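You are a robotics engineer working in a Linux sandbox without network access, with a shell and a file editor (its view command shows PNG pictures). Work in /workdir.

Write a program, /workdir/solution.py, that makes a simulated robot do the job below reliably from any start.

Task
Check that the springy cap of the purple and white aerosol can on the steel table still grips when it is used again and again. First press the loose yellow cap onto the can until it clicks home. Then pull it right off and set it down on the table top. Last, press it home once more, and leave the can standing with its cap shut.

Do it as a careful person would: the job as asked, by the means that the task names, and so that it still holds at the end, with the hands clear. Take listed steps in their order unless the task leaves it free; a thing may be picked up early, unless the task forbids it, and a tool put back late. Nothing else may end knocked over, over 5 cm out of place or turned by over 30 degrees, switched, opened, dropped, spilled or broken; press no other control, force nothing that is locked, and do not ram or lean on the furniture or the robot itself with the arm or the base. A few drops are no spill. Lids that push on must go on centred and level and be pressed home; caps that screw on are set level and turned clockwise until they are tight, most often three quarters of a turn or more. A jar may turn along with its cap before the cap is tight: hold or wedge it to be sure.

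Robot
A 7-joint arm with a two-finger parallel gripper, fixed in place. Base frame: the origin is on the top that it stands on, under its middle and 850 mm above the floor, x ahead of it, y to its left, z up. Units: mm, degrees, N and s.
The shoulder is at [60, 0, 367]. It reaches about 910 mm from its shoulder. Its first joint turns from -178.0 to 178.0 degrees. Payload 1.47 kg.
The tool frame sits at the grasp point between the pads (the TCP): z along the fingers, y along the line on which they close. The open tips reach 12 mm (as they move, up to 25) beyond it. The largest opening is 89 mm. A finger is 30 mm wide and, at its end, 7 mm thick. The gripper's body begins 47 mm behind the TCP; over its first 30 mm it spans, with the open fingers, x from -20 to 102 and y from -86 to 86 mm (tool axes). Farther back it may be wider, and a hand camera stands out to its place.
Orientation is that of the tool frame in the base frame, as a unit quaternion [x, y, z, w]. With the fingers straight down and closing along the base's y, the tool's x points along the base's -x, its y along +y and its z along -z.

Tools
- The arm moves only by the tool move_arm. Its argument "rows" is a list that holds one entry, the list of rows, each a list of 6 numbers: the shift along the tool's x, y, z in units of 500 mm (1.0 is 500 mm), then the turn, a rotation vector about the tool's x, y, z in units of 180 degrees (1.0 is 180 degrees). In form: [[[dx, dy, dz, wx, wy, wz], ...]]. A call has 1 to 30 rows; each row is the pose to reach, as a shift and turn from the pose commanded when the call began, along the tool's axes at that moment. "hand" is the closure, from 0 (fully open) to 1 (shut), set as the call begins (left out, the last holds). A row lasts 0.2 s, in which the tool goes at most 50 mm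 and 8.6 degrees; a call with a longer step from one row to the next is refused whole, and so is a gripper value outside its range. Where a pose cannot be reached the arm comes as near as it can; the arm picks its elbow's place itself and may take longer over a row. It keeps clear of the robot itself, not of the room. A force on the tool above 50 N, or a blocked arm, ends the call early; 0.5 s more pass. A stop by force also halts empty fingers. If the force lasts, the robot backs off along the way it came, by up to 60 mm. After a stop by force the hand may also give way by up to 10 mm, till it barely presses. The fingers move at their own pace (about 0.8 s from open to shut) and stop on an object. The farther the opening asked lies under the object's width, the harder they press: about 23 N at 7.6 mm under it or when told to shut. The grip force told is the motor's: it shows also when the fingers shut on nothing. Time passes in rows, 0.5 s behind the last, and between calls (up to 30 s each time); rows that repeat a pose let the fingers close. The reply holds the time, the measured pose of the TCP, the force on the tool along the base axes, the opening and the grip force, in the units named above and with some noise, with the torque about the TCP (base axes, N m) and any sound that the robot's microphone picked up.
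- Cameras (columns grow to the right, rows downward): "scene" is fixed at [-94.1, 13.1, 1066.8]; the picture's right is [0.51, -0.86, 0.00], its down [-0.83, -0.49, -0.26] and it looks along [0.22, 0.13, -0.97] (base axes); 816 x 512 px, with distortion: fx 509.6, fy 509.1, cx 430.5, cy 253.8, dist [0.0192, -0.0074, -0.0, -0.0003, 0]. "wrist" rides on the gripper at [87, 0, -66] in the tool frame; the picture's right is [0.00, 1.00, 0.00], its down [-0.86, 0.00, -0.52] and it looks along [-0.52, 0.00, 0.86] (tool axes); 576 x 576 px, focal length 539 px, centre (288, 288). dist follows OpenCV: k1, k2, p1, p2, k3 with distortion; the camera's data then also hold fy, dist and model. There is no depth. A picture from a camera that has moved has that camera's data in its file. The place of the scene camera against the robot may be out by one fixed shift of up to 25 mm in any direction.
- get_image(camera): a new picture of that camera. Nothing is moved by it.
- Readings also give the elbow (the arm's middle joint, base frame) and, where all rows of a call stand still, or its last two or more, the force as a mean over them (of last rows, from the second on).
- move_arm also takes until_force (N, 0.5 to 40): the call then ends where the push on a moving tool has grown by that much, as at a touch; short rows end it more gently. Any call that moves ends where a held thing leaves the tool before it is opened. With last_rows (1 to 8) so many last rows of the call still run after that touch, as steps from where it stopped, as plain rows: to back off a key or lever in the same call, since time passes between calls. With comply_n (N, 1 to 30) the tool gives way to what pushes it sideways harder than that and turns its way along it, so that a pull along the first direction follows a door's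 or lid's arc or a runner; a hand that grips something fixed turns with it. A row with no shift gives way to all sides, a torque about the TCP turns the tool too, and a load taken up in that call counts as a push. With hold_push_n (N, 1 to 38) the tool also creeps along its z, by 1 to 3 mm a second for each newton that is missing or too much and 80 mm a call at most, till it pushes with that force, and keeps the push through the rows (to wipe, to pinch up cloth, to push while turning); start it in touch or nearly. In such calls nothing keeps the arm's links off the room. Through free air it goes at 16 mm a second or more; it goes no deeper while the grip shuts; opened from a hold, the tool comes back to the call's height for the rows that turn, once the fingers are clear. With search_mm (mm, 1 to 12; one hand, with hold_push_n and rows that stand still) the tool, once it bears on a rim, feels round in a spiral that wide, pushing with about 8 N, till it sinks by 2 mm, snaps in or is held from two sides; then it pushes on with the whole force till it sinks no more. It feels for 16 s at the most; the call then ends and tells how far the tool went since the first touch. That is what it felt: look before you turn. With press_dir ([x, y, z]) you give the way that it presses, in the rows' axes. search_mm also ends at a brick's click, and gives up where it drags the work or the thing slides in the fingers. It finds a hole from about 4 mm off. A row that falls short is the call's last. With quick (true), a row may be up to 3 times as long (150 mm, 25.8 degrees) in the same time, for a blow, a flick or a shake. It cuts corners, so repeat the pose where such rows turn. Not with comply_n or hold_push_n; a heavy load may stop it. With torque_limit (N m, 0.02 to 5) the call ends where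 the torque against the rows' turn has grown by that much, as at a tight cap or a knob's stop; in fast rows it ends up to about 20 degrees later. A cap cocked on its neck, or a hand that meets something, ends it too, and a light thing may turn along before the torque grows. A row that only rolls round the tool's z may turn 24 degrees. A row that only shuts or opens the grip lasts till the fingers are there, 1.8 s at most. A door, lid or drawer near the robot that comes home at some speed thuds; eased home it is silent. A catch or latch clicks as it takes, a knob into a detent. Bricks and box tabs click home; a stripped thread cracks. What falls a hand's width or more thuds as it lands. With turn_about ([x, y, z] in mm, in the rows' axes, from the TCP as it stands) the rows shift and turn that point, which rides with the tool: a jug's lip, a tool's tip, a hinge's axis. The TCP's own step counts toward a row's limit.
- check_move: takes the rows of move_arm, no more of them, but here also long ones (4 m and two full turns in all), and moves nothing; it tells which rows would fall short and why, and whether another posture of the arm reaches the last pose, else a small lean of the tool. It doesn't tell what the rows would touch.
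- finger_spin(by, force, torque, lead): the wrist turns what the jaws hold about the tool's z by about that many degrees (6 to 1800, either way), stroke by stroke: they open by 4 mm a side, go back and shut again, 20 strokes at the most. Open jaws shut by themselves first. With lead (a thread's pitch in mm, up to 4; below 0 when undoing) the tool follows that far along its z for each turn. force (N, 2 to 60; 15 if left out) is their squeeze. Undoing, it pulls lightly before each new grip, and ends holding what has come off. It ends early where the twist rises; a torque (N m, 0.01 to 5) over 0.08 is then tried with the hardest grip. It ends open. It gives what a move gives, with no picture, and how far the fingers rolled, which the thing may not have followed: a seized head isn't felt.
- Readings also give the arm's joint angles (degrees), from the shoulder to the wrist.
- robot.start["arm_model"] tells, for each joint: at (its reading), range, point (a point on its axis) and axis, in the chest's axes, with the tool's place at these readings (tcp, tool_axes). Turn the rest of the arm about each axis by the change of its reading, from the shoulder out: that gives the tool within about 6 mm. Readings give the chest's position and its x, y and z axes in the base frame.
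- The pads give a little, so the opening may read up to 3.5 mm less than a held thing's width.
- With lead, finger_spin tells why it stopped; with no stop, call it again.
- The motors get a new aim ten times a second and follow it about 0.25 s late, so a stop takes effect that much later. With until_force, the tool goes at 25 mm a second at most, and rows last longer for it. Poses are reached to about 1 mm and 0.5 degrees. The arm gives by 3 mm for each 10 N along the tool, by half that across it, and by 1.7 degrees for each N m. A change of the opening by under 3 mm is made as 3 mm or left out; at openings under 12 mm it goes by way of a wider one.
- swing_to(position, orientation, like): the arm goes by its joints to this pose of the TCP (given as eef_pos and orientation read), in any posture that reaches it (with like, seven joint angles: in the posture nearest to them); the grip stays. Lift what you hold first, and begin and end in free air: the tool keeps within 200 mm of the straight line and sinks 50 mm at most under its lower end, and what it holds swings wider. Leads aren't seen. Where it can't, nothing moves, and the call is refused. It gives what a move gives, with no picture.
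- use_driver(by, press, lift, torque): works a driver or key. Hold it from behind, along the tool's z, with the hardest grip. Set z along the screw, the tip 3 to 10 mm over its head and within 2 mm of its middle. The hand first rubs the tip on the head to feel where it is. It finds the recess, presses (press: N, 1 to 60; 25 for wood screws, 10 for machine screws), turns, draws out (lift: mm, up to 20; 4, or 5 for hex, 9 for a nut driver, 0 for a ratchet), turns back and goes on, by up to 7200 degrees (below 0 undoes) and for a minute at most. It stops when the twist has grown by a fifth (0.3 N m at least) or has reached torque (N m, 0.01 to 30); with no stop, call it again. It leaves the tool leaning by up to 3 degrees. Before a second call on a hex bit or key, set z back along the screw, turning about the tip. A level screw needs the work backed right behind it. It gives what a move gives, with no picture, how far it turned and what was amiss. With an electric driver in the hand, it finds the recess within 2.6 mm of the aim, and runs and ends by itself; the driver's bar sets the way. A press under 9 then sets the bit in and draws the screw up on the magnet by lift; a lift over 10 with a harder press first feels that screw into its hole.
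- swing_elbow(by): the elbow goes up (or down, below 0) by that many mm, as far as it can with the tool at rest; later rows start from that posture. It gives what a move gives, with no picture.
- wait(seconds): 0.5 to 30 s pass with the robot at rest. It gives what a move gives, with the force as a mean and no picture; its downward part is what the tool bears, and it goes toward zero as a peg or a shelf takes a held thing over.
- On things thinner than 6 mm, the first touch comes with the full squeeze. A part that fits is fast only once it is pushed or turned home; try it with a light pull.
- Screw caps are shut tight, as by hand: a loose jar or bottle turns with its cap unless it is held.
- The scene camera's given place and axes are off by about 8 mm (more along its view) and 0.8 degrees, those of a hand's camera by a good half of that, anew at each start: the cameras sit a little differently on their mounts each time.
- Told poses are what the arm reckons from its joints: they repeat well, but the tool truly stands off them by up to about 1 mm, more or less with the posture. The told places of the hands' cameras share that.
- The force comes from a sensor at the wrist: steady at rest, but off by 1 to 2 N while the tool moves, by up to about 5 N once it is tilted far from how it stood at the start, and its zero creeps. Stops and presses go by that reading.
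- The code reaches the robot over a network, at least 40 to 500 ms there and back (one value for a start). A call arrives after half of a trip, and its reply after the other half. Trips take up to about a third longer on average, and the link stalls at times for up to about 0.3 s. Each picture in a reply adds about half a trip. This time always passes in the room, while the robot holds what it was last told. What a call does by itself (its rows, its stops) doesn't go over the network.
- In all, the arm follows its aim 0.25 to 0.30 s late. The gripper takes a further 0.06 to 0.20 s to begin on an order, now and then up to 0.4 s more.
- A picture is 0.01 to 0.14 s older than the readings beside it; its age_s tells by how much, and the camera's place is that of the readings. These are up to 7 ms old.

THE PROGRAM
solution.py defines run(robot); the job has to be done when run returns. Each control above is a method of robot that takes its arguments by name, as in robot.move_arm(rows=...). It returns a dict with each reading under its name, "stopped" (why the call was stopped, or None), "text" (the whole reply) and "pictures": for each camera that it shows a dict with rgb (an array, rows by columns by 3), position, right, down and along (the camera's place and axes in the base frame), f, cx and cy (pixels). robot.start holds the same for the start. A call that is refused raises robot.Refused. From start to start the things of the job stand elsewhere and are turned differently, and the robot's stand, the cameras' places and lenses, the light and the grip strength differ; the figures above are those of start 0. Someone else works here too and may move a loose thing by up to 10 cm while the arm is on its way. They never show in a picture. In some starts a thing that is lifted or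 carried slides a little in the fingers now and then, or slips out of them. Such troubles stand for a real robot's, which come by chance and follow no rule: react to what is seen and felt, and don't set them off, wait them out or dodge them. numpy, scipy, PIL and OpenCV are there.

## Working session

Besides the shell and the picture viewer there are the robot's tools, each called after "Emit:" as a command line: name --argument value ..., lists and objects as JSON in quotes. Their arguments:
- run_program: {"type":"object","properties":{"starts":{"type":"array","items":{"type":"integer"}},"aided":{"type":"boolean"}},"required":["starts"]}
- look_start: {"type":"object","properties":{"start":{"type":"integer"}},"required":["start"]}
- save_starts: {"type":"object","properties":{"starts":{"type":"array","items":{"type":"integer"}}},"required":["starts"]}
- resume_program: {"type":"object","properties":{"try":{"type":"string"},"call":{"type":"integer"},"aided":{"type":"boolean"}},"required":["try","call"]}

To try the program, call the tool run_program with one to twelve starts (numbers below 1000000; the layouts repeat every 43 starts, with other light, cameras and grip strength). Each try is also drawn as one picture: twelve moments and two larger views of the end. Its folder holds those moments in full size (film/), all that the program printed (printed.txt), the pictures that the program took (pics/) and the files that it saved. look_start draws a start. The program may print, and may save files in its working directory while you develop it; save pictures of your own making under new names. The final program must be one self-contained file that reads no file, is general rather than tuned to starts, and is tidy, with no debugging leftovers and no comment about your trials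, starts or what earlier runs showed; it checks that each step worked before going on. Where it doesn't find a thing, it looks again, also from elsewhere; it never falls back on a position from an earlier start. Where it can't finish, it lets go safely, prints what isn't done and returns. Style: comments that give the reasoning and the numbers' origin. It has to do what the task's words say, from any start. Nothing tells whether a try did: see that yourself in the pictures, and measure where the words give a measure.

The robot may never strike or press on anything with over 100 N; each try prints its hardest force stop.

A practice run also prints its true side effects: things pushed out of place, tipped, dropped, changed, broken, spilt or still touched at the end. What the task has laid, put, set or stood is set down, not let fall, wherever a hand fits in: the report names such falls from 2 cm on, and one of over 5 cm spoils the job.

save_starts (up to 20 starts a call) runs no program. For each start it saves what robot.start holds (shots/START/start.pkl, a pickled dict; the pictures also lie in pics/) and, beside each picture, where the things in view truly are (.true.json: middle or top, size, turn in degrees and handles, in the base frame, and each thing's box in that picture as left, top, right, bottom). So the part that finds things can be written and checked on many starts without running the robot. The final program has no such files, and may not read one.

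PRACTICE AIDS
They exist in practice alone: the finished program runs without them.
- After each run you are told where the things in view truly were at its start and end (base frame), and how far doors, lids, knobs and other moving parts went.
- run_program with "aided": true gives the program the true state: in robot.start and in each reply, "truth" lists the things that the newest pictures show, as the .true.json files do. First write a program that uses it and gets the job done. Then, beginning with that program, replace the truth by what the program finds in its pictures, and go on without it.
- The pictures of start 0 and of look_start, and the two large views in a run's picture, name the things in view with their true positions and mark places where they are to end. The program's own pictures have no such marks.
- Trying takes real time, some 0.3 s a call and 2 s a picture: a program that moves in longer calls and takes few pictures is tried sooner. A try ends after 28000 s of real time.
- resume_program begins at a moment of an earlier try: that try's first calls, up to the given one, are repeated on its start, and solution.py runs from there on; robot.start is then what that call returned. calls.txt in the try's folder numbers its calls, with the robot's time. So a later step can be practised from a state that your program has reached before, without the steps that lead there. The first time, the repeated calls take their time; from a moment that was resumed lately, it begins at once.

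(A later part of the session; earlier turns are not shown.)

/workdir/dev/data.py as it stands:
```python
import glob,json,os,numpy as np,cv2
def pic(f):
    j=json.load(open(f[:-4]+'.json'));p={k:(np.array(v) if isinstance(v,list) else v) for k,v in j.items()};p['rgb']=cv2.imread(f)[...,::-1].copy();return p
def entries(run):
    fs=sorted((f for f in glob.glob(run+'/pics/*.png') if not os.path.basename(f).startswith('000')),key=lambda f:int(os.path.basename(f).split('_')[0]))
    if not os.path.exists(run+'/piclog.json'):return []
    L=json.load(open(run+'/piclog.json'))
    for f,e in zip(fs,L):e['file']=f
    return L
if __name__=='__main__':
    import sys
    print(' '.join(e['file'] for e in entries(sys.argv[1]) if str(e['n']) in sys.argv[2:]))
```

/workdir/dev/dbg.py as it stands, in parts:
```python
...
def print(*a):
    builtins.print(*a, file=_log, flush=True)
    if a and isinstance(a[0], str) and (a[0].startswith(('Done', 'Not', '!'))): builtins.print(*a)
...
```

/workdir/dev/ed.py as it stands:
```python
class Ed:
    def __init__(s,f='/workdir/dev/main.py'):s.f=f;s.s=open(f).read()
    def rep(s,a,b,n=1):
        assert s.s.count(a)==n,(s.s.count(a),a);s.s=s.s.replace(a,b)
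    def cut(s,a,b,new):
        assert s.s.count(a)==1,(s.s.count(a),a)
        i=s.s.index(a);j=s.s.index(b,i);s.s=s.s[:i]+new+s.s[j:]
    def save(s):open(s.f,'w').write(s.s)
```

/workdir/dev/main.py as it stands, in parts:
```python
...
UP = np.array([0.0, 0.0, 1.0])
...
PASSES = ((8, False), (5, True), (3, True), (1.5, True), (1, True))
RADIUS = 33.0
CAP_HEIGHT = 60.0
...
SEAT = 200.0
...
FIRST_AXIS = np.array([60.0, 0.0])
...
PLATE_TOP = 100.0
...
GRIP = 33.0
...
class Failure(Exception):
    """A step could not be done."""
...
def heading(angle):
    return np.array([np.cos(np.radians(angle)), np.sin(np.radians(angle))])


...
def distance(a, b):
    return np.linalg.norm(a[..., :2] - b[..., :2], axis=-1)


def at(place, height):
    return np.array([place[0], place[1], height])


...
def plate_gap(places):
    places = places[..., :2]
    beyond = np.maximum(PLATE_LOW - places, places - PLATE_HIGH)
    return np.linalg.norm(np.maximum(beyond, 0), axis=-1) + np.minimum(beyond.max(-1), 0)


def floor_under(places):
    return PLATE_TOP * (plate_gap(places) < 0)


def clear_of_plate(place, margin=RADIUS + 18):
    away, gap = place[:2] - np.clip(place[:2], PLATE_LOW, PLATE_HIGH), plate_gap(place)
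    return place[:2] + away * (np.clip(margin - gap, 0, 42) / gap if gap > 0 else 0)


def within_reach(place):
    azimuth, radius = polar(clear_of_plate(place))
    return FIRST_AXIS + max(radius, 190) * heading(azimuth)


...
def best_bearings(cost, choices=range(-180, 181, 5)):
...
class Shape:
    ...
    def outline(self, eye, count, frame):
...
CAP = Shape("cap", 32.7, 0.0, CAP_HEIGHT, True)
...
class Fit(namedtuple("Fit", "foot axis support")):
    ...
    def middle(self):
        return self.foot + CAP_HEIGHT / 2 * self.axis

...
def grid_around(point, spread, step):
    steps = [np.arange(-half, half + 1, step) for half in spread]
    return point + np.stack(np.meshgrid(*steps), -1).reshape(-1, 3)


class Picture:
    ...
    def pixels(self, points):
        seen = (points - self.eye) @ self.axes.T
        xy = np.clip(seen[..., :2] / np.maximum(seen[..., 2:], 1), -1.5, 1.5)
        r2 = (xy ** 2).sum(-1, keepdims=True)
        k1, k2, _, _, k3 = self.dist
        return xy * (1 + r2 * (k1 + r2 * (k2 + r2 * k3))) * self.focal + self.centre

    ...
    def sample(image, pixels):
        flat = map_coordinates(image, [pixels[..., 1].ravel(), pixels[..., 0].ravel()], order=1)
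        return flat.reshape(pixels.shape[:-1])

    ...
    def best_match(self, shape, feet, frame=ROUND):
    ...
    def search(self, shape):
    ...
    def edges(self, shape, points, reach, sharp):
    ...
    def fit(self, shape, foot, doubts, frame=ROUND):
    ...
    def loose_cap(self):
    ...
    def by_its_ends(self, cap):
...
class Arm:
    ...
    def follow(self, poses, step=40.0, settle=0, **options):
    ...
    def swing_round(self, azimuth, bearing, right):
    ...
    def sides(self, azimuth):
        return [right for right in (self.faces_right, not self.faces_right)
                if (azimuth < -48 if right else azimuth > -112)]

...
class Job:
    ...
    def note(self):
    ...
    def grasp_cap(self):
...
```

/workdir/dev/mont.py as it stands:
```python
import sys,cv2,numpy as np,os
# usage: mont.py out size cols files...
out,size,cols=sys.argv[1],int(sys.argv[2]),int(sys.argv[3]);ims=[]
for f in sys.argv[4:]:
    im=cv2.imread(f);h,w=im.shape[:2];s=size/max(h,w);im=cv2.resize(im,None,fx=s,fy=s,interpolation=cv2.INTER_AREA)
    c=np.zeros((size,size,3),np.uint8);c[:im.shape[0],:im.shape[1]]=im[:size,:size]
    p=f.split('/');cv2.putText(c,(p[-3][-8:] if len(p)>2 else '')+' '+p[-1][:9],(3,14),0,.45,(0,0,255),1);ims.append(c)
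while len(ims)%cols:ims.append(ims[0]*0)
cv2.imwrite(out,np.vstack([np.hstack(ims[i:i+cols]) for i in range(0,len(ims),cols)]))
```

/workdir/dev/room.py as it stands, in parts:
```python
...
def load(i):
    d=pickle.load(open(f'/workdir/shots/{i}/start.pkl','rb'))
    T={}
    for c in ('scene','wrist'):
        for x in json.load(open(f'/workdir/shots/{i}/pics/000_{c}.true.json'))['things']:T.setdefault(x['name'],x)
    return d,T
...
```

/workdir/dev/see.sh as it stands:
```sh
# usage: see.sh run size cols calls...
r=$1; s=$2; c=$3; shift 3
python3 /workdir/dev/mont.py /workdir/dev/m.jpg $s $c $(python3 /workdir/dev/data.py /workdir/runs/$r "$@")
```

```bash
cd /workdir/dev; cut -c1-220 ../runs/072_start37/log.txt | sed -n 30,130p
```

```text
19 t30 find/swing_to [271.7  37.5 320.1] F [0.7 0.  0.2] w 88.8 g 0.0 [ 23 -54   0 159 -12  78 -74]  
20 find/note PIC wrist [('aer', [234.0, -48.0, 115.0], 0), ('lid', [280.0, 50.0, 30.0], 0)]
     can [226.6 -49.   -0. ] [0.5 0.1] sup [0.4 1.  0.8 0.9 0.8 0.4 1.  0.9]
     seated None
     cap 0.98 [272.5  49.4   0.2] [0. 0.] sup [0.  0.  0.9 0. ]
21 t32 press_cap/pick_cap/grasp_cap/go_over/swing_to [252.4  44.9 320.1] F [0.6 0.1 0. ] w 88.8 g 0.1 [ 24 -52   0 157  -9  82 -47]  
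23 t34 press_cap/pick_cap/grasp_cap/go_over [272.9  49.  270.4] F [0.2 0.2 0.5] w 88.8 g 0.1 [ 23 -44  -1 162 -11  70 -46]  
24 t40 press_cap/pick_cap/grasp_cap [272.5  49.5 139.8] F [-0.1  0.3  0.3] w 88.8 g 0.1   
25 press_cap/pick_cap/grasp_cap/note PIC wrist [('aer', [234.0, -48.0, 115.0], 0), ('lid', [280.0, 50.0, 30.0], 0)]
     can None
     cap 1.00 [274.2  53.6  -0. ] [ 0.3 -0.2] sup [0.  0.6 0.9 0.2]
26 t42 press_cap/pick_cap/grasp_cap [274.7  53.1  94.9] F [ 0.3  0.3 -0.1] w 88.8 g 0.1   
27 t46 press_cap/pick_cap/grasp_cap [273.5  53.2  33.1] F [0.1 0.1 0.1] w 88.8 g 0.1   
28 t48 press_cap/pick_cap/grasp_cap/grip [273.4  53.3  33.5] F [0.1 0.2 0.8] w 61.2 g 5.4   
29 t50 press_cap/pick_cap/grasp_cap [274.1  53.2  77.4] F [ 0.6  0.1 -0.2] w 61.2 g 6.1   
30 t52 press_cap/go_over/draw_in [274.2  53.5 319.6] F [0.2 0.  0.2] w 61.2 g 5.7 [ 21 -46   2 155  -8  79 -49]  
31 t54 press_cap/go_over/swing_to [232.  -51.  319.7] F [0.4 0.1 0.2] w 61.2 g 5.9 [ -8 -51  -6 156  -4  87   5]  
33 t56 press_cap/go_over [242.3 -53.4 305.1] F [ 0.4  0.1 -0.2] w 61.2 g 5.9 [ -8 -48  -7 157  -4  83   5]  
34 press_cap/line_up PIC wrist [('aer', [234.0, -48.0, 115.0], 0), ('lid', [241.0, -52.0, 302.0], 0)]
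     held [244.7 -47.3 273.1] [-0.9  0.1] sup [0.9 0.8 0.  0.4]
     can [237.9 -40.9   2. ] [ 0.1 -0.5] sup [0.  0.9 0.7 0.7 1.  0.5 0.8 1. ]
     diff [ 6.4 -4.8 71.2]
35 t59 press_cap/line_up [235.3 -48.3 251.7] F [ 0.3 -0.1  0.2] w 65.5 g 17.5   
36 press_cap/line_up PIC wrist [('aer', [234.0, -48.0, 115.0], 0), ('lid', [234.0, -48.0, 250.0], 0)]
     held [238.  -42.3 220.2] [-0.6 -0.1] sup [0.9 0.8 0.  0.4]
     can [237.2 -40.9   1.5] [ 0.2 -0.5] sup [0.  0.9 0.7 0.7 1.  0.9 0.8 0.9]
     diff [-0.1  0.3 18.7]
37 t64 press_cap [236.3 -49.1 232.3] F [-0.5  0.1  0.7] w 65.5 g 24.2  stopped in row 17: the force on the tool changed by as much as w ['heard: snap']
38 t66 press_cap/release/grip [235.8 -48.4 232.1] F [0.1 0.1 0.2] w 88.8 g 0.1   
39 t67 press_cap/release [235.2 -48.7 295.3] F [-0.1 -0.2  0.3] w 88.8 g 0.1   
40 pull_cap/grip_can/over_shut_can PIC wrist [('aer', [234.0, -48.0, 115.0], 0), ('lid', [234.0, -48.0, 230.0], 0)]
     can [237.7 -41.1   1.8] [ 0.1 -0.4] sup [0.  0.8 0.6 0.9 1.  0.4 0.7 0.9]
     seated [237.9 -42.5 200. ] [-0.  -0.4] sup [0. 1. 1. 1.]
     diff [-0.1  0.  -1.8]
41 t69 pull_cap/grip_can [238.  -42.8 289.9] F [ 0.2 -0.1  0. ] w 88.8 g 0.0   
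42 t73 pull_cap/grip_can [237.5 -42.6 233.1] F [ 0.3 -0.   0.1] w 88.8 g 0.1   
43 t75 pull_cap/grip_can/grip [237.7 -42.6 233.8] F [ 0.  -0.8  1.4] w 66.0 g 24.5   
     route [237.7 -42.6] -3 -> [ 177. -117.] -45
45 t77 pull_cap/lift [237.8 -42.1 243.1] F [ 0.1 -0.  -4.8] w 66.0 g 25.2   
46 t78 pull_cap/carry [238.2 -42.9 243.2] F [ 0.3 -0.1 -4.8] w 66.0 g 24.9   
47 t79 pull_cap/carry [226.7 -55.1 243.4] F [ 0.2 -0.1 -4.6] w 66.0 g 25.2   
48 t81 pull_cap/carry [218.1 -67.3 242.6] F [ 0.4  0.2 -4.5] w 66.0 g 25.2   
49 t82 pull_cap/carry [207.1 -79.6 243.5] F [ 0.2 -0.1 -4.6] w 65.5 g 25.0   
50 t83 pull_cap/carry [198.  -92.2 242.8] F [ 0.   0.1 -4.7] w 65.5 g 25.0   
51 t85 pull_cap/carry [ 186.3 -104.4  243.1] F [ 0.2  0.1 -4.8] w 65.5 g 25.0   
52 t86 pull_cap/carry [ 176.6 -116.8  242.7] F [ 0.3  0.  -4.5] w 65.5 g 24.9   
53 t88 pull_cap/rub/stand_can [ 177.1 -117.   233.8] F [ 0.1  0.1 -2.9] w 65.5 g 24.9  stopped in row 7: the force on the tool changed by as much as wa 
54 t90 pull_cap/rub [ 176.4 -117.   238.1] F [ 0.2  0.  -4.8] w 65.5 g 24.6   
55 t92 pull_cap/rub [ 172.9 -117.4  250.5] F [ 0.3 -0.1 -4.5] w 65.5 g 24.9   
     push 5.0 0.0 0.0
56 t94 pull_cap/rub [ 177.8 -116.5  238. ] F [ 0.5  0.  -4.6] w 65.5 g 24.8   
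57 t97 pull_cap/rub [ 169.7 -117.6  250.3] F [ 0.2 -0.1 -4.8] w 65.5 g 24.8   
     push 7.5 0.0 -0.0
58 t99 pull_cap/rub [ 175.9 -116.2  238.3] F [-0.1  0.  -4.8] w 65.5 g 24.9   
59 t102 pull_cap/rub [ 166.9 -117.9  252.1] F [-0.   0.1  0.2] w 65.5 g 24.9   ['heard: pop']
60 t104 pull_cap [ 166.6 -117.1  303.9] F [ 0.1  0.1 -0.1] w 65.5 g 24.3   
61 pull_cap/note PIC wrist [('aer', [168.0, -118.0, 115.0], 0), ('lid', [167.0, -115.0, 300.0], 1)]
     can [ 176.4 -119.6    1.9] [-0.5 -0. ] sup [0.  0.7 0.8 0.7 1.  0.2 0.7 1. ]
62 t106 set_down_cap/lower_cap/go_over/draw_in [ 166.8 -117.3  319.3] F [0.3 0.  0.1] w 65.5 g 24.9 [-18 -69 -28 160 -16  93  62]  
63 t107 set_down_cap/lower_cap/go_over/swing_to [254.7  48.9 320. ] F [ 0.2 -0.1  0.1] w 65.5 g 24.8 [  2 -52   1 158  10  82  51]  
65 t109 set_down_cap/lower_cap/go_over [274.1  53.3 270.4] F [-0.1 -0.1  0.2] w 65.5 g 23.9 [  2 -45   2 162  12  70  49]  
66 set_down_cap/lower_cap PIC wrist [('aer', [168.0, -118.0, 115.0], 0), ('lid', [273.0, 55.0, 267.0], 1)]
     held [278.9  57.5 237. ] [-1.  1.] sup [1.  0.8 0.  0.4]
67 t118 set_down_cap/lower_cap [268.4  50.2  83.5] F [-0.1  0.1  0.7] w 58.8 g 0.0  stopped in row 9: the held thing left the tool; the commanded po 
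68 t119 set_down_cap/lower_cap/grip [268.6  50.2  83.5] F [-0.1 -0.   0.4] w 54.8 g 0.0   
69 t121 set_down_cap/grip [268.6  50.2  83.5] F [-0.1 -0.   0.4] w 88.8 g 0.0   
70 t123 set_down_cap [268.3  49.4 140.3] F [0.2 0.1 0.2] w 88.8 g 0.1   
71 set_down_cap/note PIC wrist [('aer', [168.0, -118.0, 115.0], 0), ('lid', [128.0, 79.0, 33.0], 90)]
     can None
     cap 0.00 None
72 set_down_cap/find PIC scene [('aer', [168.0, -118.0, 115.0], 0), ('lid', [128.0, 79.0, 33.0], 90)]
73 t126 set_down_cap/find/draw_in [268.2  50.5 319.5] F [0.5 0.4 0. ] w 88.8 g 0.1   
74 t129 set_down_cap/find/swing_to [192.4 169.9 319.7] F [-0.3 -0.3  0.5] w 88.8 g 0.1 [ 64 -54   0 159 -12  77 -75]  
75 set_down_cap/find/note PIC wrist [('aer', [168.0, -118.0, 115.0], 0), ('lid', [128.0, 79.0, 33.0], 90)]
     can None
     cap 0.00 None
76 set_down_cap/find PIC scene [('aer', [168.0, -118.0, 115.0], 0), ('lid', [128.0, 79.0, 33.0], 90)]
77 t131 set_down_cap/find/swing_to [179.9 178.  320. ] F [ 0.  -0.1  0.1] w 88.8 g 0.0 [ 68 -54   0 159 -12  77 -75]  
78 set_down_cap/find/note PIC wrist [('aer', [168.0, -118.0, 115.0], 0), ('lid', [128.0, 79.0, 33.0], 90)]
     can None
     cap 0.00 None
79 set_down_cap/find PIC scene [('aer', [168.0, -118.0, 115.0], 0), ('lid', [128.0, 79.0, 33.0], 90)]
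80 t134 set_down_cap/find/swing_to [240.6 116.9 319.9] F [-0.1 -0.1  0. ] w 88.8 g 0.1 [ 46 -54   0 159 -12  77 -75]  
81 set_down_cap/find/note PIC wrist [('aer', [168.0, -118.0, 115.0], 0), ('lid', [128.0, 79.0, 33.0], 90)]
     can None
     cap 0.00 None
82 set_down_cap/find PIC scene [('aer', [168.0, -118.0, 115.0], 0), ('lid', [128.0, 79.0, 33.0], 90)]
83 t137 set_down_cap/find/swing_to [100.9 210.9 320. ] F [ 0.1 -0.2  0. ] w 88.8 g 0.0 [ 90 -54   1 159 -11  77 -75]  
84 set_down_cap/find/note PIC wrist [('aer', [168.0, -118.0, 115.0], 0)]
     can None
     cap 0.00 None
85 set_down_cap/find PIC scene [('aer', [168.0, -118.0, 115.0], 0)]
86 t140 set_down_cap/find/swing_to [272.   36.9 319.9] F [ 0.6 -0.2  0.4] w 88.8 g 0.1 [ 23 -54  -1 159 -12  78 -74]  
87 set_down_cap/find/note PIC wrist [('aer', [168.0, -118.0, 115.0], 0)]
     can [ 160.7 -118.9    0.3] [0.4 0. ] sup [0.4 0.7 0.8 1.  0.7 0.  0.7 0.7]
     seated None
     cap 0.00 None
88 set_down_cap/find PIC scene [('aer', [168.0, -118.0, 115.0], 0), ('lid', [128.0, 79.0, 33.0], 90)]
89 t145 set_down_cap/find/swing_to [253.4  94.4 319.8] F [ 0.1 -0.1  0.4] w 88.8 g 0.1 [ 12 -54   1 159  13  78  74]  
90 set_down_cap/find/note PIC wrist [('aer', [168.0, -118.0, 115.0], 0), ('lid', [128.0, 79.0, 33.0], 90)]
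     can None
```

```bash
cd /workdir/runs; for r in 072_start18 072_start19 072_start21 072_start24; do echo $r; grep -A14 "heard: pop" $r/log.txt | cut -c1-190 | grep -v "^  " ; done; cd ../dev; sh see.sh 072_start37 400 4 71 72 75 78 2>&1 | tail -1
```

```text
072_start18
81 t123 pull_cap/rub [ 125.8 -156.9  251.3] F [-0.1  0.2 -0.2] w 64.5 g 24.9   ['heard: pop']
82 t125 pull_cap [ 125.5 -156.3  304. ] F [-0.2  0.2 -0.1] w 64.5 g 14.7   
83 pull_cap/note PIC wrist [('aer', [128.0, -163.0, 115.0], 0), ('lid', [127.0, -157.0, 301.0], 0)]
84 t126 set_down_cap/lower_cap/go_over/draw_in [ 125.5 -156.5  321. ] F [ 0.   0.3 -0.2] w 64.5 g 14.4 [ 20 -90 -38 155 -40 121   4]  
85 t128 set_down_cap/lower_cap/go_over/swing_to [259.8   2.2 319.6] F [-0.1 -0.1  0.1] w 64.5 g 14.7 [ 12 -52   0 158 -10  82 -51]  
87 t130 set_down_cap/lower_cap/go_over [280.5   2.2 271.2] F [ 0.   0.2 -0.2] w 64.5 g 14.9 [ 12 -45  -2 162 -12  70 -50]  
88 set_down_cap/lower_cap PIC wrist [('aer', [128.0, -163.0, 115.0], 0), ('lid', [283.0, 8.0, 268.0], 2)]
89 t138 set_down_cap/lower_cap [278.5  -2.5  71.2] F [ 0.   0.1 -0.1] w 64.5 g 14.1   
90 t141 set_down_cap/lower_cap [278.4  -3.   33.4] F [0.  0.1 0. ] w 64.5 g 13.7  stopped in row 10: the force on the tool changed by as much as w 
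91 t143 set_down_cap/grip [278.4  -3.1  33.4] F [ 0.   0.1 -0. ] w 88.8 g 0.1   
92 t145 set_down_cap [278.6  -1.7 139.8] F [ 0.2  0.2 -0.1] w 88.8 g 0.0   
93 set_down_cap/note PIC wrist [('aer', [128.0, -163.0, 115.0], 0), ('lid', [281.0, 2.0, 30.0], 0)]
072_start19
55 t102 pull_cap/rub [165.1 166.8 250. ] F [ 0. -0.  0.] w 64.5 g 25.0   ['heard: pop']
56 t104 pull_cap [164.6 166.7 306.1] F [ 0.2 -0.1  0.1] w 64.5 g 17.1   
57 pull_cap/note PIC wrist [('aer', [172.0, 167.0, 115.0], 0), ('lid', [165.0, 165.0, 302.0], 1)]
58 t106 set_down_cap/lower_cap/go_over/draw_in [164.8 167.  319.6] F [-0.1 -0.1  0. ] w 64.5 g 17.2 [ 40 -52  20 155   8  84 -41]  
59 t108 set_down_cap/lower_cap/go_over/swing_to [102.8 174.8 320. ] F [ 0.   0.  -0.1] w 64.5 g 17.3 [ 74 -51   2 156   1  87  -2]  
61 t110 set_down_cap/lower_cap/go_over [126.6 270.8 270. ] F [-0.1  0.1 -0.2] w 64.5 g 17.3 [ 72 -24   4 148   2  68  -1]  
62 set_down_cap/lower_cap PIC wrist [('aer', [172.0, 167.0, 115.0], 0), ('lid', [126.0, 269.0, 266.0], 0)]
63 t120 set_down_cap/lower_cap [127.1 269.9  67.9] F [ 0.2  0.  -0.3] w 64.5 g 17.1   
64 t122 set_down_cap/lower_cap [126.6 270.2  33.2] F [0.1 0.  0.6] w 64.5 g 17.5  stopped in row 9: the force on the tool changed by as much as wa 
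65 t125 set_down_cap/grip [126.6 270.2  33.2] F [0.1 0.  0.2] w 88.8 g 0.1   
66 t127 set_down_cap [126.  270.4 140.2] F [ 0.2 -0.2  0.5] w 88.8 g 0.1   
67 set_down_cap/note PIC wrist [('aer', [172.0, 167.0, 115.0], 0), ('lid', [127.0, 268.0, 30.0], 0)]
072_start21
54 t88 pull_cap/rub [  28.6 -153.8  251.8] F [ 0.1  0.1 -0.4] w 64.3 g 25.0   ['heard: pop']
55 t90 pull_cap [  28.2 -153.6  303.6] F [ 0.3 -0.1 -0.1] w 64.3 g 17.5   
56 pull_cap/note PIC wrist [('aer', [28.0, -168.0, 115.0], 0), ('lid', [30.0, -153.0, 299.0], 1)]
57 t91 set_down_cap/lower_cap/go_over/draw_in [  28.1 -153.8  320. ] F [ 0.5  0.3 -0.4] w 64.3 g 17.7 [-116  -64    1  162    9   90   48]  
58 t93 set_down_cap/lower_cap/go_over/swing_to [ 175.3 -160.5  320. ] F [ 0.4  0.8 -0.3] w 64.3 g 17.0 [-89 -55  18 156  22  87  32]  
60 t94 set_down_cap/lower_cap/go_over [ 200.1 -199.2  270.4] F [ 0.2 -0.3 -0.4] w 64.3 g 16.8 [-90 -41  25 157  25  72  33]  
61 set_down_cap/lower_cap PIC wrist [('aer', [28.0, -168.0, 115.0], 0), ('lid', [200.0, -197.0, 266.0], 1)]
62 t103 set_down_cap/lower_cap [ 200.5 -198.    65.5] F [-0.2 -0.2 -0.4] w 64.3 g 16.9   
63 t106 set_down_cap/lower_cap [ 200.6 -198.6   33.9] F [ 0.  -0.4 -0.4] w 64.3 g 17.3  stopped in row 9: the force on the tool changed by as much as wa 
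64 t108 set_down_cap/grip [ 199.9 -197.9   33.8] F [-0.  -0.1 -0.2] w 88.8 g 0.0   
65 t110 set_down_cap [ 200.5 -197.4  140.6] F [ 0.1  0.1 -0.7] w 88.8 g 0.1   
66 set_down_cap/note PIC wrist [('aer', [28.0, -168.0, 115.0], 0), ('lid', [200.0, -197.0, 30.0], 0)]
072_start24
59 t87 pull_cap/rub [  83.  -156.5  250. ] F [ 0.2 -0.   0. ] w 65.2 g 25.4   ['heard: pop']
60 t88 pull_cap [  82.9 -155.9  305.3] F [ 0.5 -0.1  0.3] w 65.2 g 25.5   
61 pull_cap/note PIC wrist [('aer', [83.0, -161.0, 115.0], 0), ('lid', [82.0, -156.0, 302.0], 0)]
62 t90 set_down_cap/lower_cap/go_over/draw_in [  82.9 -156.   320.4] F [0.3 0.1 0.2] w 65.2 g 25.3 [  6 -91 -37 156 -38 122   6]  
63 t92 set_down_cap/lower_cap/go_over/swing_to [ 176.2 -166.6  320.2] F [ 0.  -0.2  0.5] w 65.2 g 25.4 [ -9 -59 -25 156 -28  90 -33]  
65 t93 set_down_cap/lower_cap/go_over [ 197.1 -196.8  269.8] F [-0.1  0.1  0. ] w 65.2 g 25.9 [ -8 -48 -34 158 -34  77 -34]  
66 set_down_cap/lower_cap PIC wrist [('aer', [83.0, -161.0, 115.0], 0), ('lid', [197.0, -198.0, 267.0], 0)]
67 t102 set_down_cap/lower_cap [ 197.5 -196.6   72.1] F [ 0.3 -0.2  0.4] w 65.2 g 26.1   
68 t104 set_down_cap/lower_cap [ 198.  -196.2   32.6] F [-0.1  0.1  0.2] w 65.2 g 25.4  stopped in row 10: the force on the tool changed by as much as w 
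69 t106 set_down_cap/grip [ 198.1 -196.2   32.5] F [ 0.2 -0.1  0.5] w 88.8 g 0.0   
70 t108 set_down_cap [ 198.  -197.1  140.4] F [ 0.4 -0.1  0. ] w 88.8 g 0.1   
71 set_down_cap/note PIC wrist [('aer', [83.0, -161.0, 115.0], 0), ('lid', [198.0, -197.0, 30.0], 0)]
```

View /workdir/dev/m.jpg

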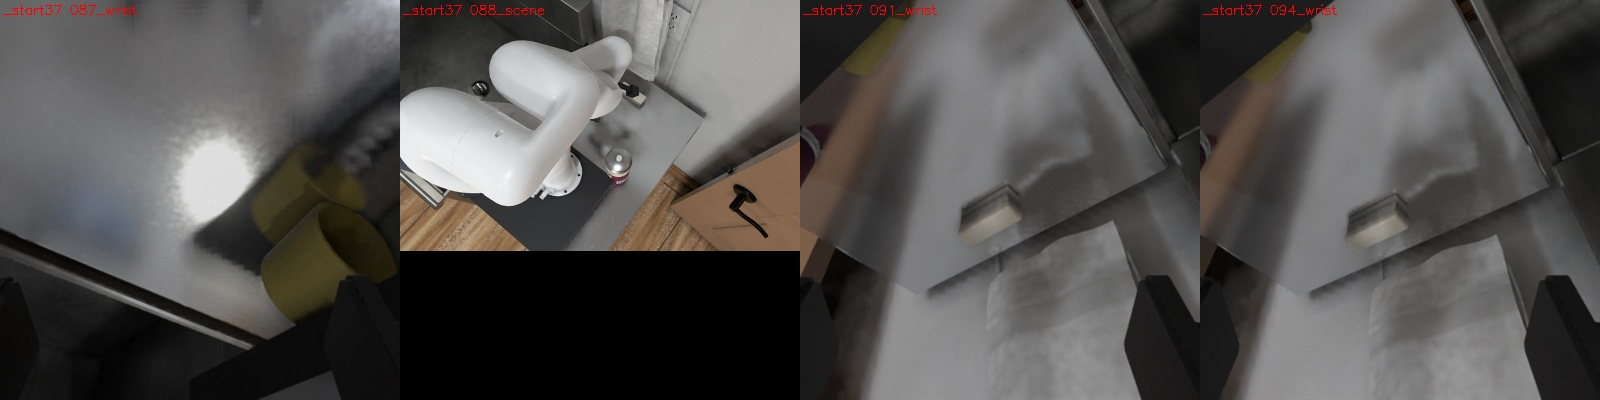

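```bash
cd /workdir/runs; for f in */log.txt; do if grep -q "left the tool" $f; then echo "== $f $(tail -1 $f | cut -c1-60)"; grep -A8 "left the tool" $f | grep -E "left the tool|PIC" | cut -c1-150 | awk '/left|stopped in row/{print; n=0; next} n++<1'; fi; done 2>/dev/null | tail -120
```

```text
== 056_start20/log.txt 67 t83 give_up/let_go/grip [  89.7 -213.3  319.7] F [-0.3 -0
18 t35 press_cap/go_over/swing_to [271.2 133.  320.3] F [-0.1 -0.4  0. ] w 59.1 g 0.0 [  8 -63  19 164  23  68 152] the held thing left the tool; the 
20 press_cap/line_up PIC wrist [('aer', [419.0, 216.0, 115.0], 0)]
== 056_start3/log.txt 140 t232 draw_in [273.8 129.9 319.6] F [ 0.5  0.1 -0.5] w 89
12 t22 press_cap/pick_cap/grasp_cap/grip [115.6 271.5  33.4] F [ 0.1 -0.2  0.4] w 67.5 g 1.8  stopped in row 4: the held thing left the tool; the comm
18 press_cap/line_up PIC wrist [('aer', [402.0, 220.0, 115.0], 0), ('lid', [398.0, 208.0, 301.0], 1)]
== 057_start14/log.txt 97 t168 give_up/let_go/grip [234.  -50.6 320. ] F [-0.2 -0.2
68 t126 press_cap/go_over/swing_to [247.2 -76.2 340.2] F [-0.3 -0.4  0. ] w 58.4 g 0.1 [  3 -50 -13 152 -15  88 -22] the held thing left the tool; the
70 press_cap/line_up PIC wrist [('aer', [119.0, -162.0, 115.0], 0), ('lid', [262.0, -46.0, 30.0], 0)]
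88 t158 press_cap/go_over/swing_to [ 175.1 -127.9  339.7] F [ 0.2  0.2 -0.2] w 58.4 g 0.0 [ -6 -62 -29 153 -19  97  28] the held thing left the tool; 
90 press_cap/line_up PIC wrist [('aer', [119.0, -162.0, 115.0], 0), ('lid', [173.0, -31.0, 30.0], 180)]
== 057_start18/log.txt 105 t155 give_up/let_go/grip [238.7 -20.9 320.4] F [ 0.  -0.
96 t146 press_cap/go_over/swing_to [251.9 -71.  354.3] F [0.3 0.4 0.2] w 58.9 g 0.1 [  2 -48 -13 148 -12  90 -13] the held thing left the tool; the co
98 press_cap/line_up PIC wrist [('aer', [107.0, -221.0, 115.0], 0), ('lid', [157.0, -14.0, 42.0], 152)]
== 057_start37/log.txt 159 t305 draw_in [236.5 -42.7 320.5] F [ 0.1 -0.4  0.3] w 88
30 t50 press_cap/go_over/draw_in [273.5  52.4 156.6] F [-0.8 -0.4 -0.3] w 58.5 g 0.0 [ 18 -25   3 172 -13  41 -42] stopped in row 3: the held thing le
32 press_cap/line_up PIC wrist [('aer', [234.0, -48.0, 115.0], 0), ('lid', [274.0, 51.0, 30.0], 0)]
== 064_start14/log.txt 186 t512 draw_in [ 122.8 -166.7  320. ] F [-0.4 -0.2  0.5] w
37 t234 press_cap/pick_cap/set_down_cap/lower_cap [280.    0.1 191.6] F [-0.5  0.  -0.4] w 58.8 g 0.1  stopped in row 4: the held thing left the tool;
41 press_cap/pick_cap/set_down_cap/note PIC wrist [('aer', [119.0, -162.0, 115.0], 0), ('lid', [250.0, 27.0, 30.0], 180)]
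59 t273 press_cap/pick_cap/set_down_cap/lower_cap [279.9   1.3 162.4] F [0.  0.5 0. ] w 58.8 g 0.0  stopped in row 5: the held thing left the tool; th
63 press_cap/pick_cap/set_down_cap/note PIC wrist [('aer', [119.0, -162.0, 115.0], 0), ('lid', [277.0, 67.0, 30.0], 180)]
== 068_start18/log.txt 471 t950 draw_in [ 109.8 -219.3  320.1] F [-0.1  0.2 -0.3] w
71 t262 press_cap/pick_cap/set_down_cap/lower_cap/go_over/swing_to [271.9  -0.4 320. ] F [0.2 0.2 0. ] w 54.8 g 0.0 [ -8 -54  -4 159   9  78  73] the 
== 072_start13/log.txt 214 t418 draw_in [281.3 -17.3 319.1] F [-0.1  0.   0.3] w 88
63 t105 set_down_cap/lower_cap [282.9   5.   92.3] F [0.2 0.5 0.4] w 57.6 g 0.0  stopped in row 8: the held thing left the tool; the commanded po 
67 set_down_cap/note PIC wrist [('aer', [118.0, -160.0, 115.0], 0), ('lid', [254.0, -55.0, 33.0], 90)]
138 t264 pick_cap/set_down_cap/lower_cap [284.    5.7 249.9] F [-0.1  0.1 -0.1] w 58.4 g 0.2  stopped in row 1: the held thing left the tool; the comm
142 pick_cap/set_down_cap/note PIC wrist [('aer', [118.0, -160.0, 115.0], 0), ('lid', [252.0, -150.0, 32.0], 90)]
172 t330 pick_cap/set_down_cap/lower_cap/go_over [284.8   4.8 270. ] F [-0.1 -0.2  0.2] w 58.4 g 0.0 [  6 -47   6 164  -8  66 -68] stopped in row 9: t
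176 pick_cap/set_down_cap/note PIC wrist [('aer', [118.0, -160.0, 115.0], 0), ('lid', [284.0, -8.0, 30.0], 180)]
== 072_start37/log.txt 112 t180 give_up/let_go/grip [  90.1 -212.8  319.7] F [ 0.  
67 t118 set_down_cap/lower_cap [268.4  50.2  83.5] F [-0.1  0.1  0.7] w 58.8 g 0.0  stopped in row 9: the held thing left the tool; the commanded po 
71 set_down_cap/note PIC wrist [('aer', [168.0, -118.0, 115.0], 0), ('lid', [128.0, 79.0, 33.0], 90)]
```

```bash
cd /workdir/dev; cat t16.py | head -50; cat see.sh; cat x2.py; ls ../runs/072_start37/pics | head -40 | tr '\n' ' '; python3 -c "
import json;L=json.load(open('../runs/072_start37/piclog.json'));print([ (l['n'],l['cam']) for l in L]); print([l for l in L if l['n']==71][0]['truth'])"
```

```text
import sys
from data import *
from main import *
import main
np.set_printoptions(precision=1,suppress=True,linewidth=200)
out=[]
for a in sys.argv[1:]:
  run,ns=a.split(':');run=glob.glob('../runs/'+run.replace('_','_start'))[0]
  for e in entries(run):
    if str(e['n']) in ns.split(','):
        d=pic(e['file']);P=Picture(d);c=np.array(e['truth']['aerosol can']['centre'] if e['truth'] else e['p']);can=P.standing_can(c);main.SUPPORT['held']=0
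        J=Job.__new__(Job);J.arm=Arm.__new__(Arm);J.arm.state={'eef_pos':e['p'],'orientation':e['q'],'grip_width':e['w']};J.arm.holding=True
        cap=P.cap_near(can.foot+SEAT*can.axis,(6,6,12)) if e['w']>80 else J.held_cap(P)
        print(e['n'],'can',can,'\n   cap',cap)
        im=cv2.resize(d['rgb'][...,::-1].copy(),None,fx=1.1,fy=1.1)
        for sh,f,col in((CAN,can,(255,0,0)),(COLLAR,can,(255,255,0)),(CAP,cap,(0,0,255))):
            if f:
                Rm=Rotation.align_vectors([f.axis],[UP])[0].as_matrix().T
                for p in P.pixels(sh.outline(P.eye-f.foot,14,Rm)+f.foot).reshape(-1,2):cv2.circle(im,tuple(int(round((x+.5)*1.1-.5)) for x in p),1,col,-1)
        out.append(im[:,60:-60])
cv2.imwrite('m.jpg',np.hstack(out))
# usage: see.sh run size cols calls...
r=$1; s=$2; c=$3; shift 3
python3 /workdir/dev/mont.py /workdir/dev/m.jpg $s $c $(python3 /workdir/dev/data.py /workdir/runs/$r "$@")

_init = Job.__init__
def _preset(self, robot):
    _init(self, robot); self.homes = [np.array(h, float) for h in HOMES]
Job.__init__ = _preset
000_scene.json 000_scene.png 000_wrist.json 000_wrist.png 001_scene.json 001_scene.png 005_wrist.json 005_wrist.png 006_scene.json 006_scene.png 014_wrist.json 014_wrist.png 015_scene.json 015_scene.png 017_wrist.json 017_wrist.png 018_scene.json 018_scene.png 020_wrist.json 020_wrist.png 021_scene.json 021_scene.png 023_wrist.json 023_wrist.png 030_wrist.json 030_wrist.png 041_wrist.json 041_wrist.png 044_wrist.json 044_wrist.png 049_wrist.json 049_wrist.png 076_wrist.json 076_wrist.png 081_wrist.json 081_wrist.png 087_wrist.json 087_wrist.png 088_scene.json 088_scene.png [(1, 'scene'), (4, 'wrist'), (5, 'scene'), (11, 'wrist'), (12, 'scene'), (14, 'wrist'), (15, 'scene'), (17, 'wrist'), (18, 'scene'), (20, 'wrist'), (25,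 'wrist'), (34, 'wrist'), (36, 'wrist'), (40, 'wrist'), (61, 'wrist'), (66, 'wrist'), (71, 'wrist'), (72, 'scene'), (75, 'wrist'), (76, 'scene'), (78, 'wrist'), (79, 'scene'), (81, 'wrist'), (82, 'scene'), (84, 'wrist'), (85, 'scene'), (87, 'wrist'), (88, 'scene'), (90, 'wrist'), (91, 'scene'), (93, 'wrist'), (94, 'scene'), (96, 'wrist'), (97, 'scene'), (99, 'wrist'), (100, 'scene'), (102, 'wrist'), (103, 'scene'), (105, 'wrist'), (106, 'scene'), (108, 'wrist'), (109, 'scene'), (111, 'wrist')]
{'aerosol can': {'name': 'aerosol can', 'centre': [168.0, -118.0, 115.0], 'size': [66.0, 66.0, 230.0], 'yaw': -135.0, 'tilt': 0, 'foot_top_z': [0.0, 230.0]}, 'lid': {'name': 'lid', 'centre': [128.0, 79.0, 33.0], 'size': [66.0, 66.0, 60.0], 'yaw': 11.0, 'tilt': 90, 'foot_top_z': [-5.0, 70.0]}}
```

```bash
cd /workdir/dev; cat data.py | head -40; sh see.sh 072_start37 520 3 71 75 81 84 72 76
```

```text
import glob,json,os,numpy as np,cv2
def pic(f):
    j=json.load(open(f[:-4]+'.json'));p={k:(np.array(v) if isinstance(v,list) else v) for k,v in j.items()};p['rgb']=cv2.imread(f)[...,::-1].copy();return p
def entries(run):
    fs=sorted((f for f in glob.glob(run+'/pics/*.png') if not os.path.basename(f).startswith('000')),key=lambda f:int(os.path.basename(f).split('_')[0]))
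    if not os.path.exists(run+'/piclog.json'):return []
    L=json.load(open(run+'/piclog.json'))
    for f,e in zip(fs,L):e['file']=f
    return L
if __name__=='__main__':
    import sys
    print(' '.join(e['file'] for e in entries(sys.argv[1]) if str(e['n']) in sys.argv[2:]))
```

View /workdir/dev/m.jpg

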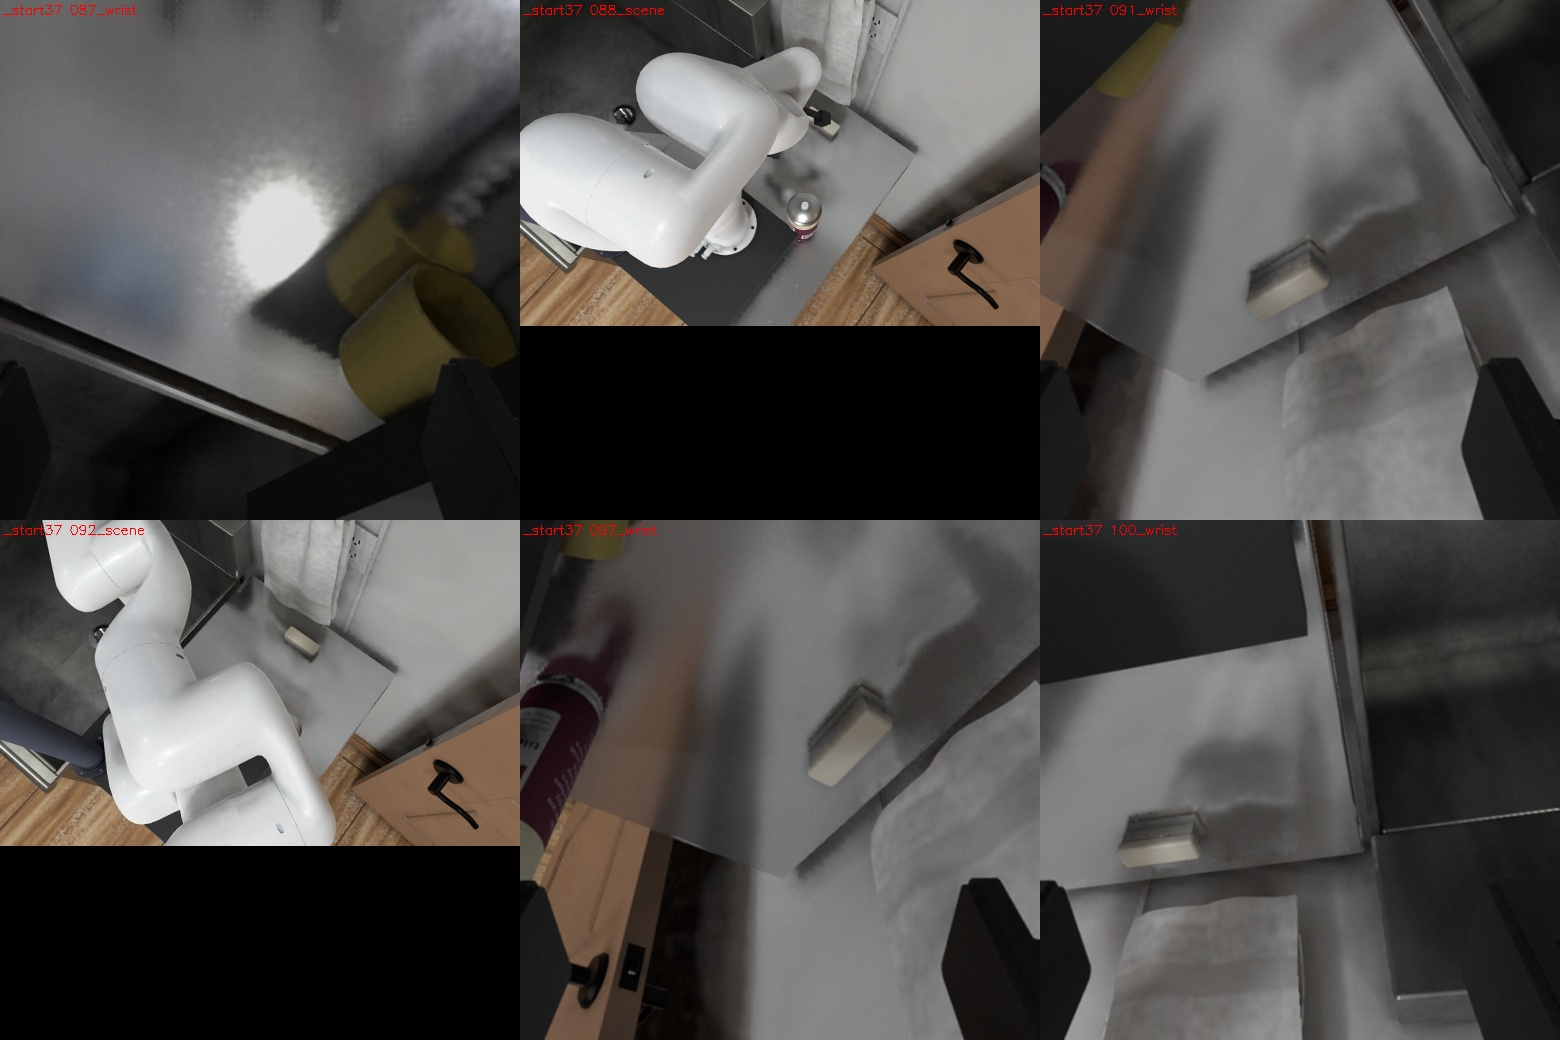

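```bash
cd /workdir/dev; cat > e1.py <<'EOF'
from ed import Ed
e=Ed()
e.cut('def floor_under(places):','def within_reach(place):','''def clear_of_plate(place, margin=RADIUS + 18):
    away = plate_gap(place[:2] + 0.1 * np.eye(2)) - plate_gap(place[:2] - 0.1 * np.eye(2))
    return place[:2] + max(0, margin - plate_gap(place)) * away / np.linalg.norm(away)


''')
e.rep('''        feet[:, 2] = floor_under(feet)
        feet = feet[(distance(feet, FIRST_AXIS) < 520) & ((feet[:, 2] == 0) | (shape is CAP))]
''','''        feet = feet[distance(feet, FIRST_AXIS) < 520]
        gap = plate_gap(feet)
        feet = np.r_[feet[gap > -20], feet[gap < 0] + PLATE_TOP * UP] if shape is CAP else feet[gap > 0]
''')
e.rep("abs(fit.foot[2] - floor_under(fit.foot)) < 22","abs(fit.foot[2] - foot[2]) < 22")
e.rep('''                return
        raise Failure(f"the {shape.name} cannot be found")''','''                return
        for aim in (last, last - 40, last + 40):
            if any(arm.swing_round(aim, 0, right) for right in arm.sides(aim)) and self.note()[shape]:
                return
        raise Failure(f"the {shape.name} cannot be found")''')
e.rep("return best_bearings(cost, (-10, 0, 10))","return best_bearings(cost, range(-40, 41, 10)) + [0]")
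e.rep('''            floor = SEAT if aim.middle[2] > SEAT else floor_under(aim.middle)
''','''            floor = max(level for level in (0, PLATE_TOP, SEAT) if level < aim.middle[2])
''')
e.rep('''            tcp = at(clear_of_plate(aim.middle, 26), floor + GRIP)
''','''            tcp = at(aim.middle if floor else clear_of_plate(aim.middle, 26), floor + GRIP)
''')
e.rep('''            tcp = at(clear_of_plate(cap.middle - 6 * cap.axis * (not by_ends), 26), floor + GRIP + rise)
''','''            middle = cap.middle - 6 * cap.axis * (not by_ends)
            tcp = at(middle if floor else clear_of_plate(middle, 26), floor + GRIP + rise)
''')
e.rep('''                clear = tcp if floor else at(clear_of_plate(tcp), tcp[2])
                if arm.follow([(clear + 10 * UP, arm.axes), (clear + 45 * UP, arm.axes)], step=20) and arm.holding:
''','''                clear = tcp if floor else tcp + at(clear_of_plate(middle) - middle[:2], 0)
                if arm.follow([(clear + 2 * UP, arm.axes), (clear + 45 * UP, arm.axes)], step=20) and arm.holding:
''')
e.rep('''        for _ in range(8):
            cap, lean = self.grasp_cap()''','''        for _ in range(20):
            cap, lean = self.grasp_cap()''')
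e.save()
EOF
python3 e1.py; cat > t21.py <<'EOF'
import sys,time
from data import *
from main import *
np.set_printoptions(precision=1,suppress=True,linewidth=200)
for a in sys.argv[1:]:
  run,ns=a.split(':');run=glob.glob('../runs/'+run.replace('_','_start'))[0]
  for e in entries(run):
    if str(e['n']) in ns.split(','):
        P=Picture(pic(e['file']));t=time.time();s=P.search(CAP);c=P.loose_cap();print(e['n'],s,c and P.by_its_ends(c),c and c.middle,e['truth'].get('lid',{}).get('centre'),round(time.time()-t,1))
EOF
python3 t21.py 072_37:71,75,81,25,20 072_13:67,72,77,91; sed -n 60,75p ../runs/072_start37/calls.txt | cut -c1-150
```

```text
20 (array([272.,  48.,   0.]), np.float64(0.5)) Fit(foot=array([272.5,  49.4,   0.2]), axis=array([0., 0., 1.]), support=array([0. , 0. , 0.9, 0. ])) [272.5  49.4  30.2] [280.0, 50.0, 30.0] 0.4
25 (array([272.,  48.,   0.]), np.float64(0.8798452634364367)) Fit(foot=array([274.2,  53.6,  -0. ]), axis=array([ 0., -0.,  1.]), support=array([0. , 0.6, 0.9, 0.2])) [274.3  53.5  30. ] [280.0, 50.0, 30.0] 0.4
71 (array([168.,  64.,   0.]), np.float64(0.4902559581911191)) None None [128.0, 79.0, 33.0] 0.3
75 (array([172.,  28.,   0.]), np.float64(0.11176378428936004)) None None [128.0, 79.0, 33.0] 0.1
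81 (array([124.,  48.,   0.]), np.float64(0.2540760065118472)) None None [128.0, 79.0, 33.0] 0.3
67 (array([260., -44.,   0.]), np.float64(0.6341679863631725)) Fit(foot=array([268.7, -18.4,  32.1]), axis=array([-0.3, -1. , -0. ]), support=array([1. , 0.9, 0. , 0.9])) [259.7 -47.1  32.1] [254.0, -55.0, 33.0] 0.4
72 (array([252., -20.,   0.]), np.float64(0.6126448825001717)) Fit(foot=array([244.6, -72.4,  33. ]), axis=array([ 0.3,  1. , -0. ]), support=array([1. , 1. , 0.1, 0.9])) [253.4 -43.7  33. ] [254.0, -55.0, 33.0] 0.3
77 (array([268., -60.,   0.]), np.float64(0.7955905365943908)) Fit(foot=array([251.8, -86.7,  33. ]), axis=array([ 0.3,  1. , -0. ]), support=array([0. , 0.9, 0.9, 1. ])) [260.9 -58.1  32.9] [254.0, -55.0, 33.0] 0.4
91 (array([288.,  -4.,   0.]), np.float64(0.8373715028618322)) Fit(foot=array([313.6,  16.7,  30.1]), axis=array([-1. , -0.2, -0. ]), support=array([0.9, 1. , 0.9, 0. ])) [284.3  10.1  30.1] [284.0, 16.0, 32.0] 0.4
60 103.9 s move_arm
61 104.1 s get_image
62 105.5 s move_arm
63 107.1 s swing_to
64 107.4 s check_move
65 108.9 s move_arm
66 109.2 s get_image
67 117.5 s move_arm
68 119.1 s move_arm
69 121.2 s move_arm
70 122.8 s move_arm
71 123.1 s get_image
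72 123.8 s get_image
73 125.8 s move_arm
74 129.2 s swing_to
75 129.5 s get_image
```

```bash
cd /workdir/dev; cat > t22.py <<'EOF'
import sys,time
from data import *
from main import *
np.set_printoptions(precision=1,suppress=True,linewidth=200)
run,n=sys.argv[1].split(':');run=glob.glob('../runs/'+run.replace('_','_start'))[0]
e=[e for e in entries(run) if str(e['n'])==n][0];d=pic(e['file']);P=Picture(d)
foot,sc=P.search(CAP);tilt=90
middle = foot + heading(tilt) @ [CAP_HEIGHT / 2, RADIUS] * UP
M=[]
for yaw in np.linspace(0,180,12,endpoint=False):
    frame = Rotation.from_euler("yz", [tilt, yaw], degrees=True).as_matrix().T
    feet = grid_around(middle - CAP_HEIGHT / 2 * frame[2], (60, 60, 0), 4.0)
    f,s=P.best_match(CAP, feet, frame);fit=P.fit(CAP,f,(4,20,.5),frame);print(yaw,f+30*frame[2],round(s,2),fit and (fit.middle,round(fit.yaw),fit.support));M.append((s,f,frame))
im=d['rgb'][...,::-1].copy()
s,f,frame=max(M,key=lambda m:m[0])
for p in P.pixels(CAP.outline(P.eye-f,14,frame)+f).reshape(-1,2):cv2.circle(im,tuple(int(x) for x in p),1,(0,0,255),-1)
m=cv2.cvtColor(np.uint8(255*P.mask[CAP]),cv2.COLOR_GRAY2BGR)
cv2.imwrite('m.jpg',np.hstack([cv2.convertScaleAbs(im,alpha=1.8),m]))
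EOF
python3 t22.py 072_37:71
```

```text
0.0 [116.  76.  33.] 0.36 None
15.0 [168.  56.  33.] 0.35 None
30.0 [168.  60.  33.] 0.39 None
45.0 [168.  64.  33.] 0.43 None
60.0 [164.  68.  33.] 0.43 None
75.0 [148.  76.  33.] 0.37 None
90.0 [148.  76.  33.] 0.41 None
105.0 [128.  84.  33.] 0.49 None
120.0 [164.  80.  33.] 0.43 None
135.0 [164.  72.  33.] 0.43 None
150.0 [164.  76.  33.] 0.36 None
165.0 [164.  64.  33.] 0.38 None
```

View /workdir/dev/m.jpg

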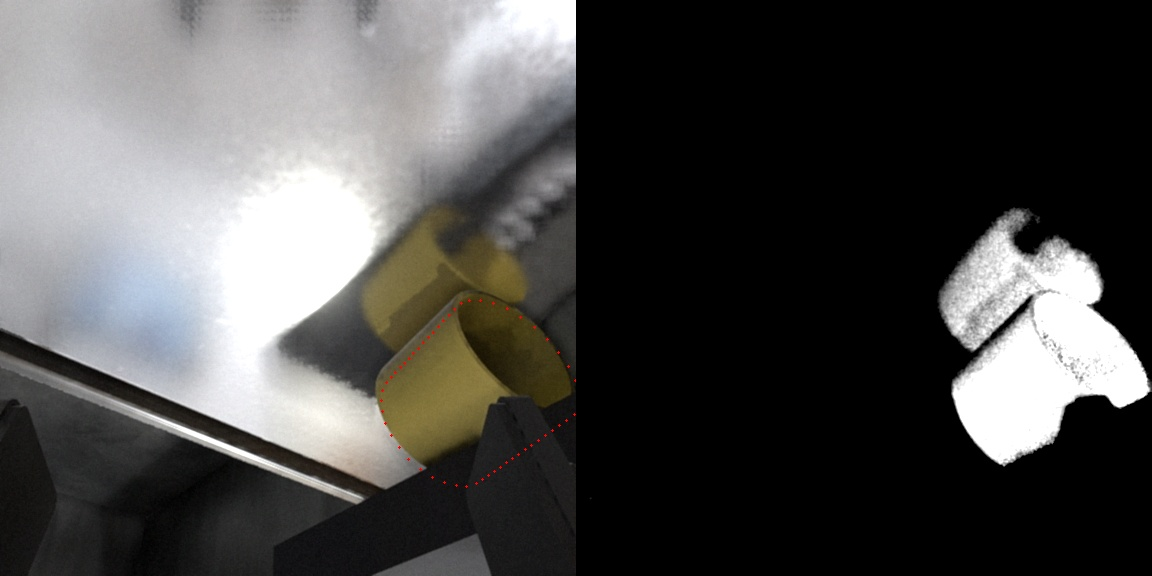

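```bash
cd /workdir/dev; cat >> t22.py <<'EOF'
for reach,sharp in PASSES[:2]:
    own=CAP.outline(P.eye-f,30,frame);found,normals,good=P.edges(CAP,own+f,reach,sharp);print(good.sum(1))
    print(np.round([P.sample(P.tint[CAP], found + normals * px)[:,::4] for px in (-3, 3)]))
EOF
python3 t22.py 072_37:71 | tail -22
```

```text
150.0 [164.  76.  33.] 0.36 None
165.0 [164.  64.  33.] 0.38 None
[ 0  0 10  0]
[[[ 1.  7. 14. 13. 15. 17. 15. 15.]
  [ 9. 14. 13. 13. 12. 14. 10.  9.]
  [15. 20. 24. 23. 17. -0.  0. -0.]
  [ 1.  0.  0.  2. -1.  1.  0.  1.]]

 [[-0.  1.  3.  1. -0. 12. 12. 13.]
  [ 6.  7.  5.  7.  5.  8.  2.  0.]
  [ 7.  1.  5.  2.  2. -1. -1. -0.]
  [-1. -1. -0. -1.  0. -2.  1. -0.]]]
[ 0  7 10  0]
[[[-1.  1.  2. 13. 15. 17. 15. 15.]
  [ 7.  7.  6.  8.  9.  9. 10. 13.]
  [15. 20. 24. 23. 17. -0.  0. -0.]
  [-0.  0.  0. -1. -0. -2. -1.  1.]]

 [[ 0. -0.  0.  1. -0. 12. 12. 13.]
  [ 9. 11. 10.  6.  7.  6.  4.  6.]
  [ 7.  1.  5.  2.  2. -1. -1. -0.]
  [ 1. -0.  1. -0.  1. -1.  1. -0.]]]
```

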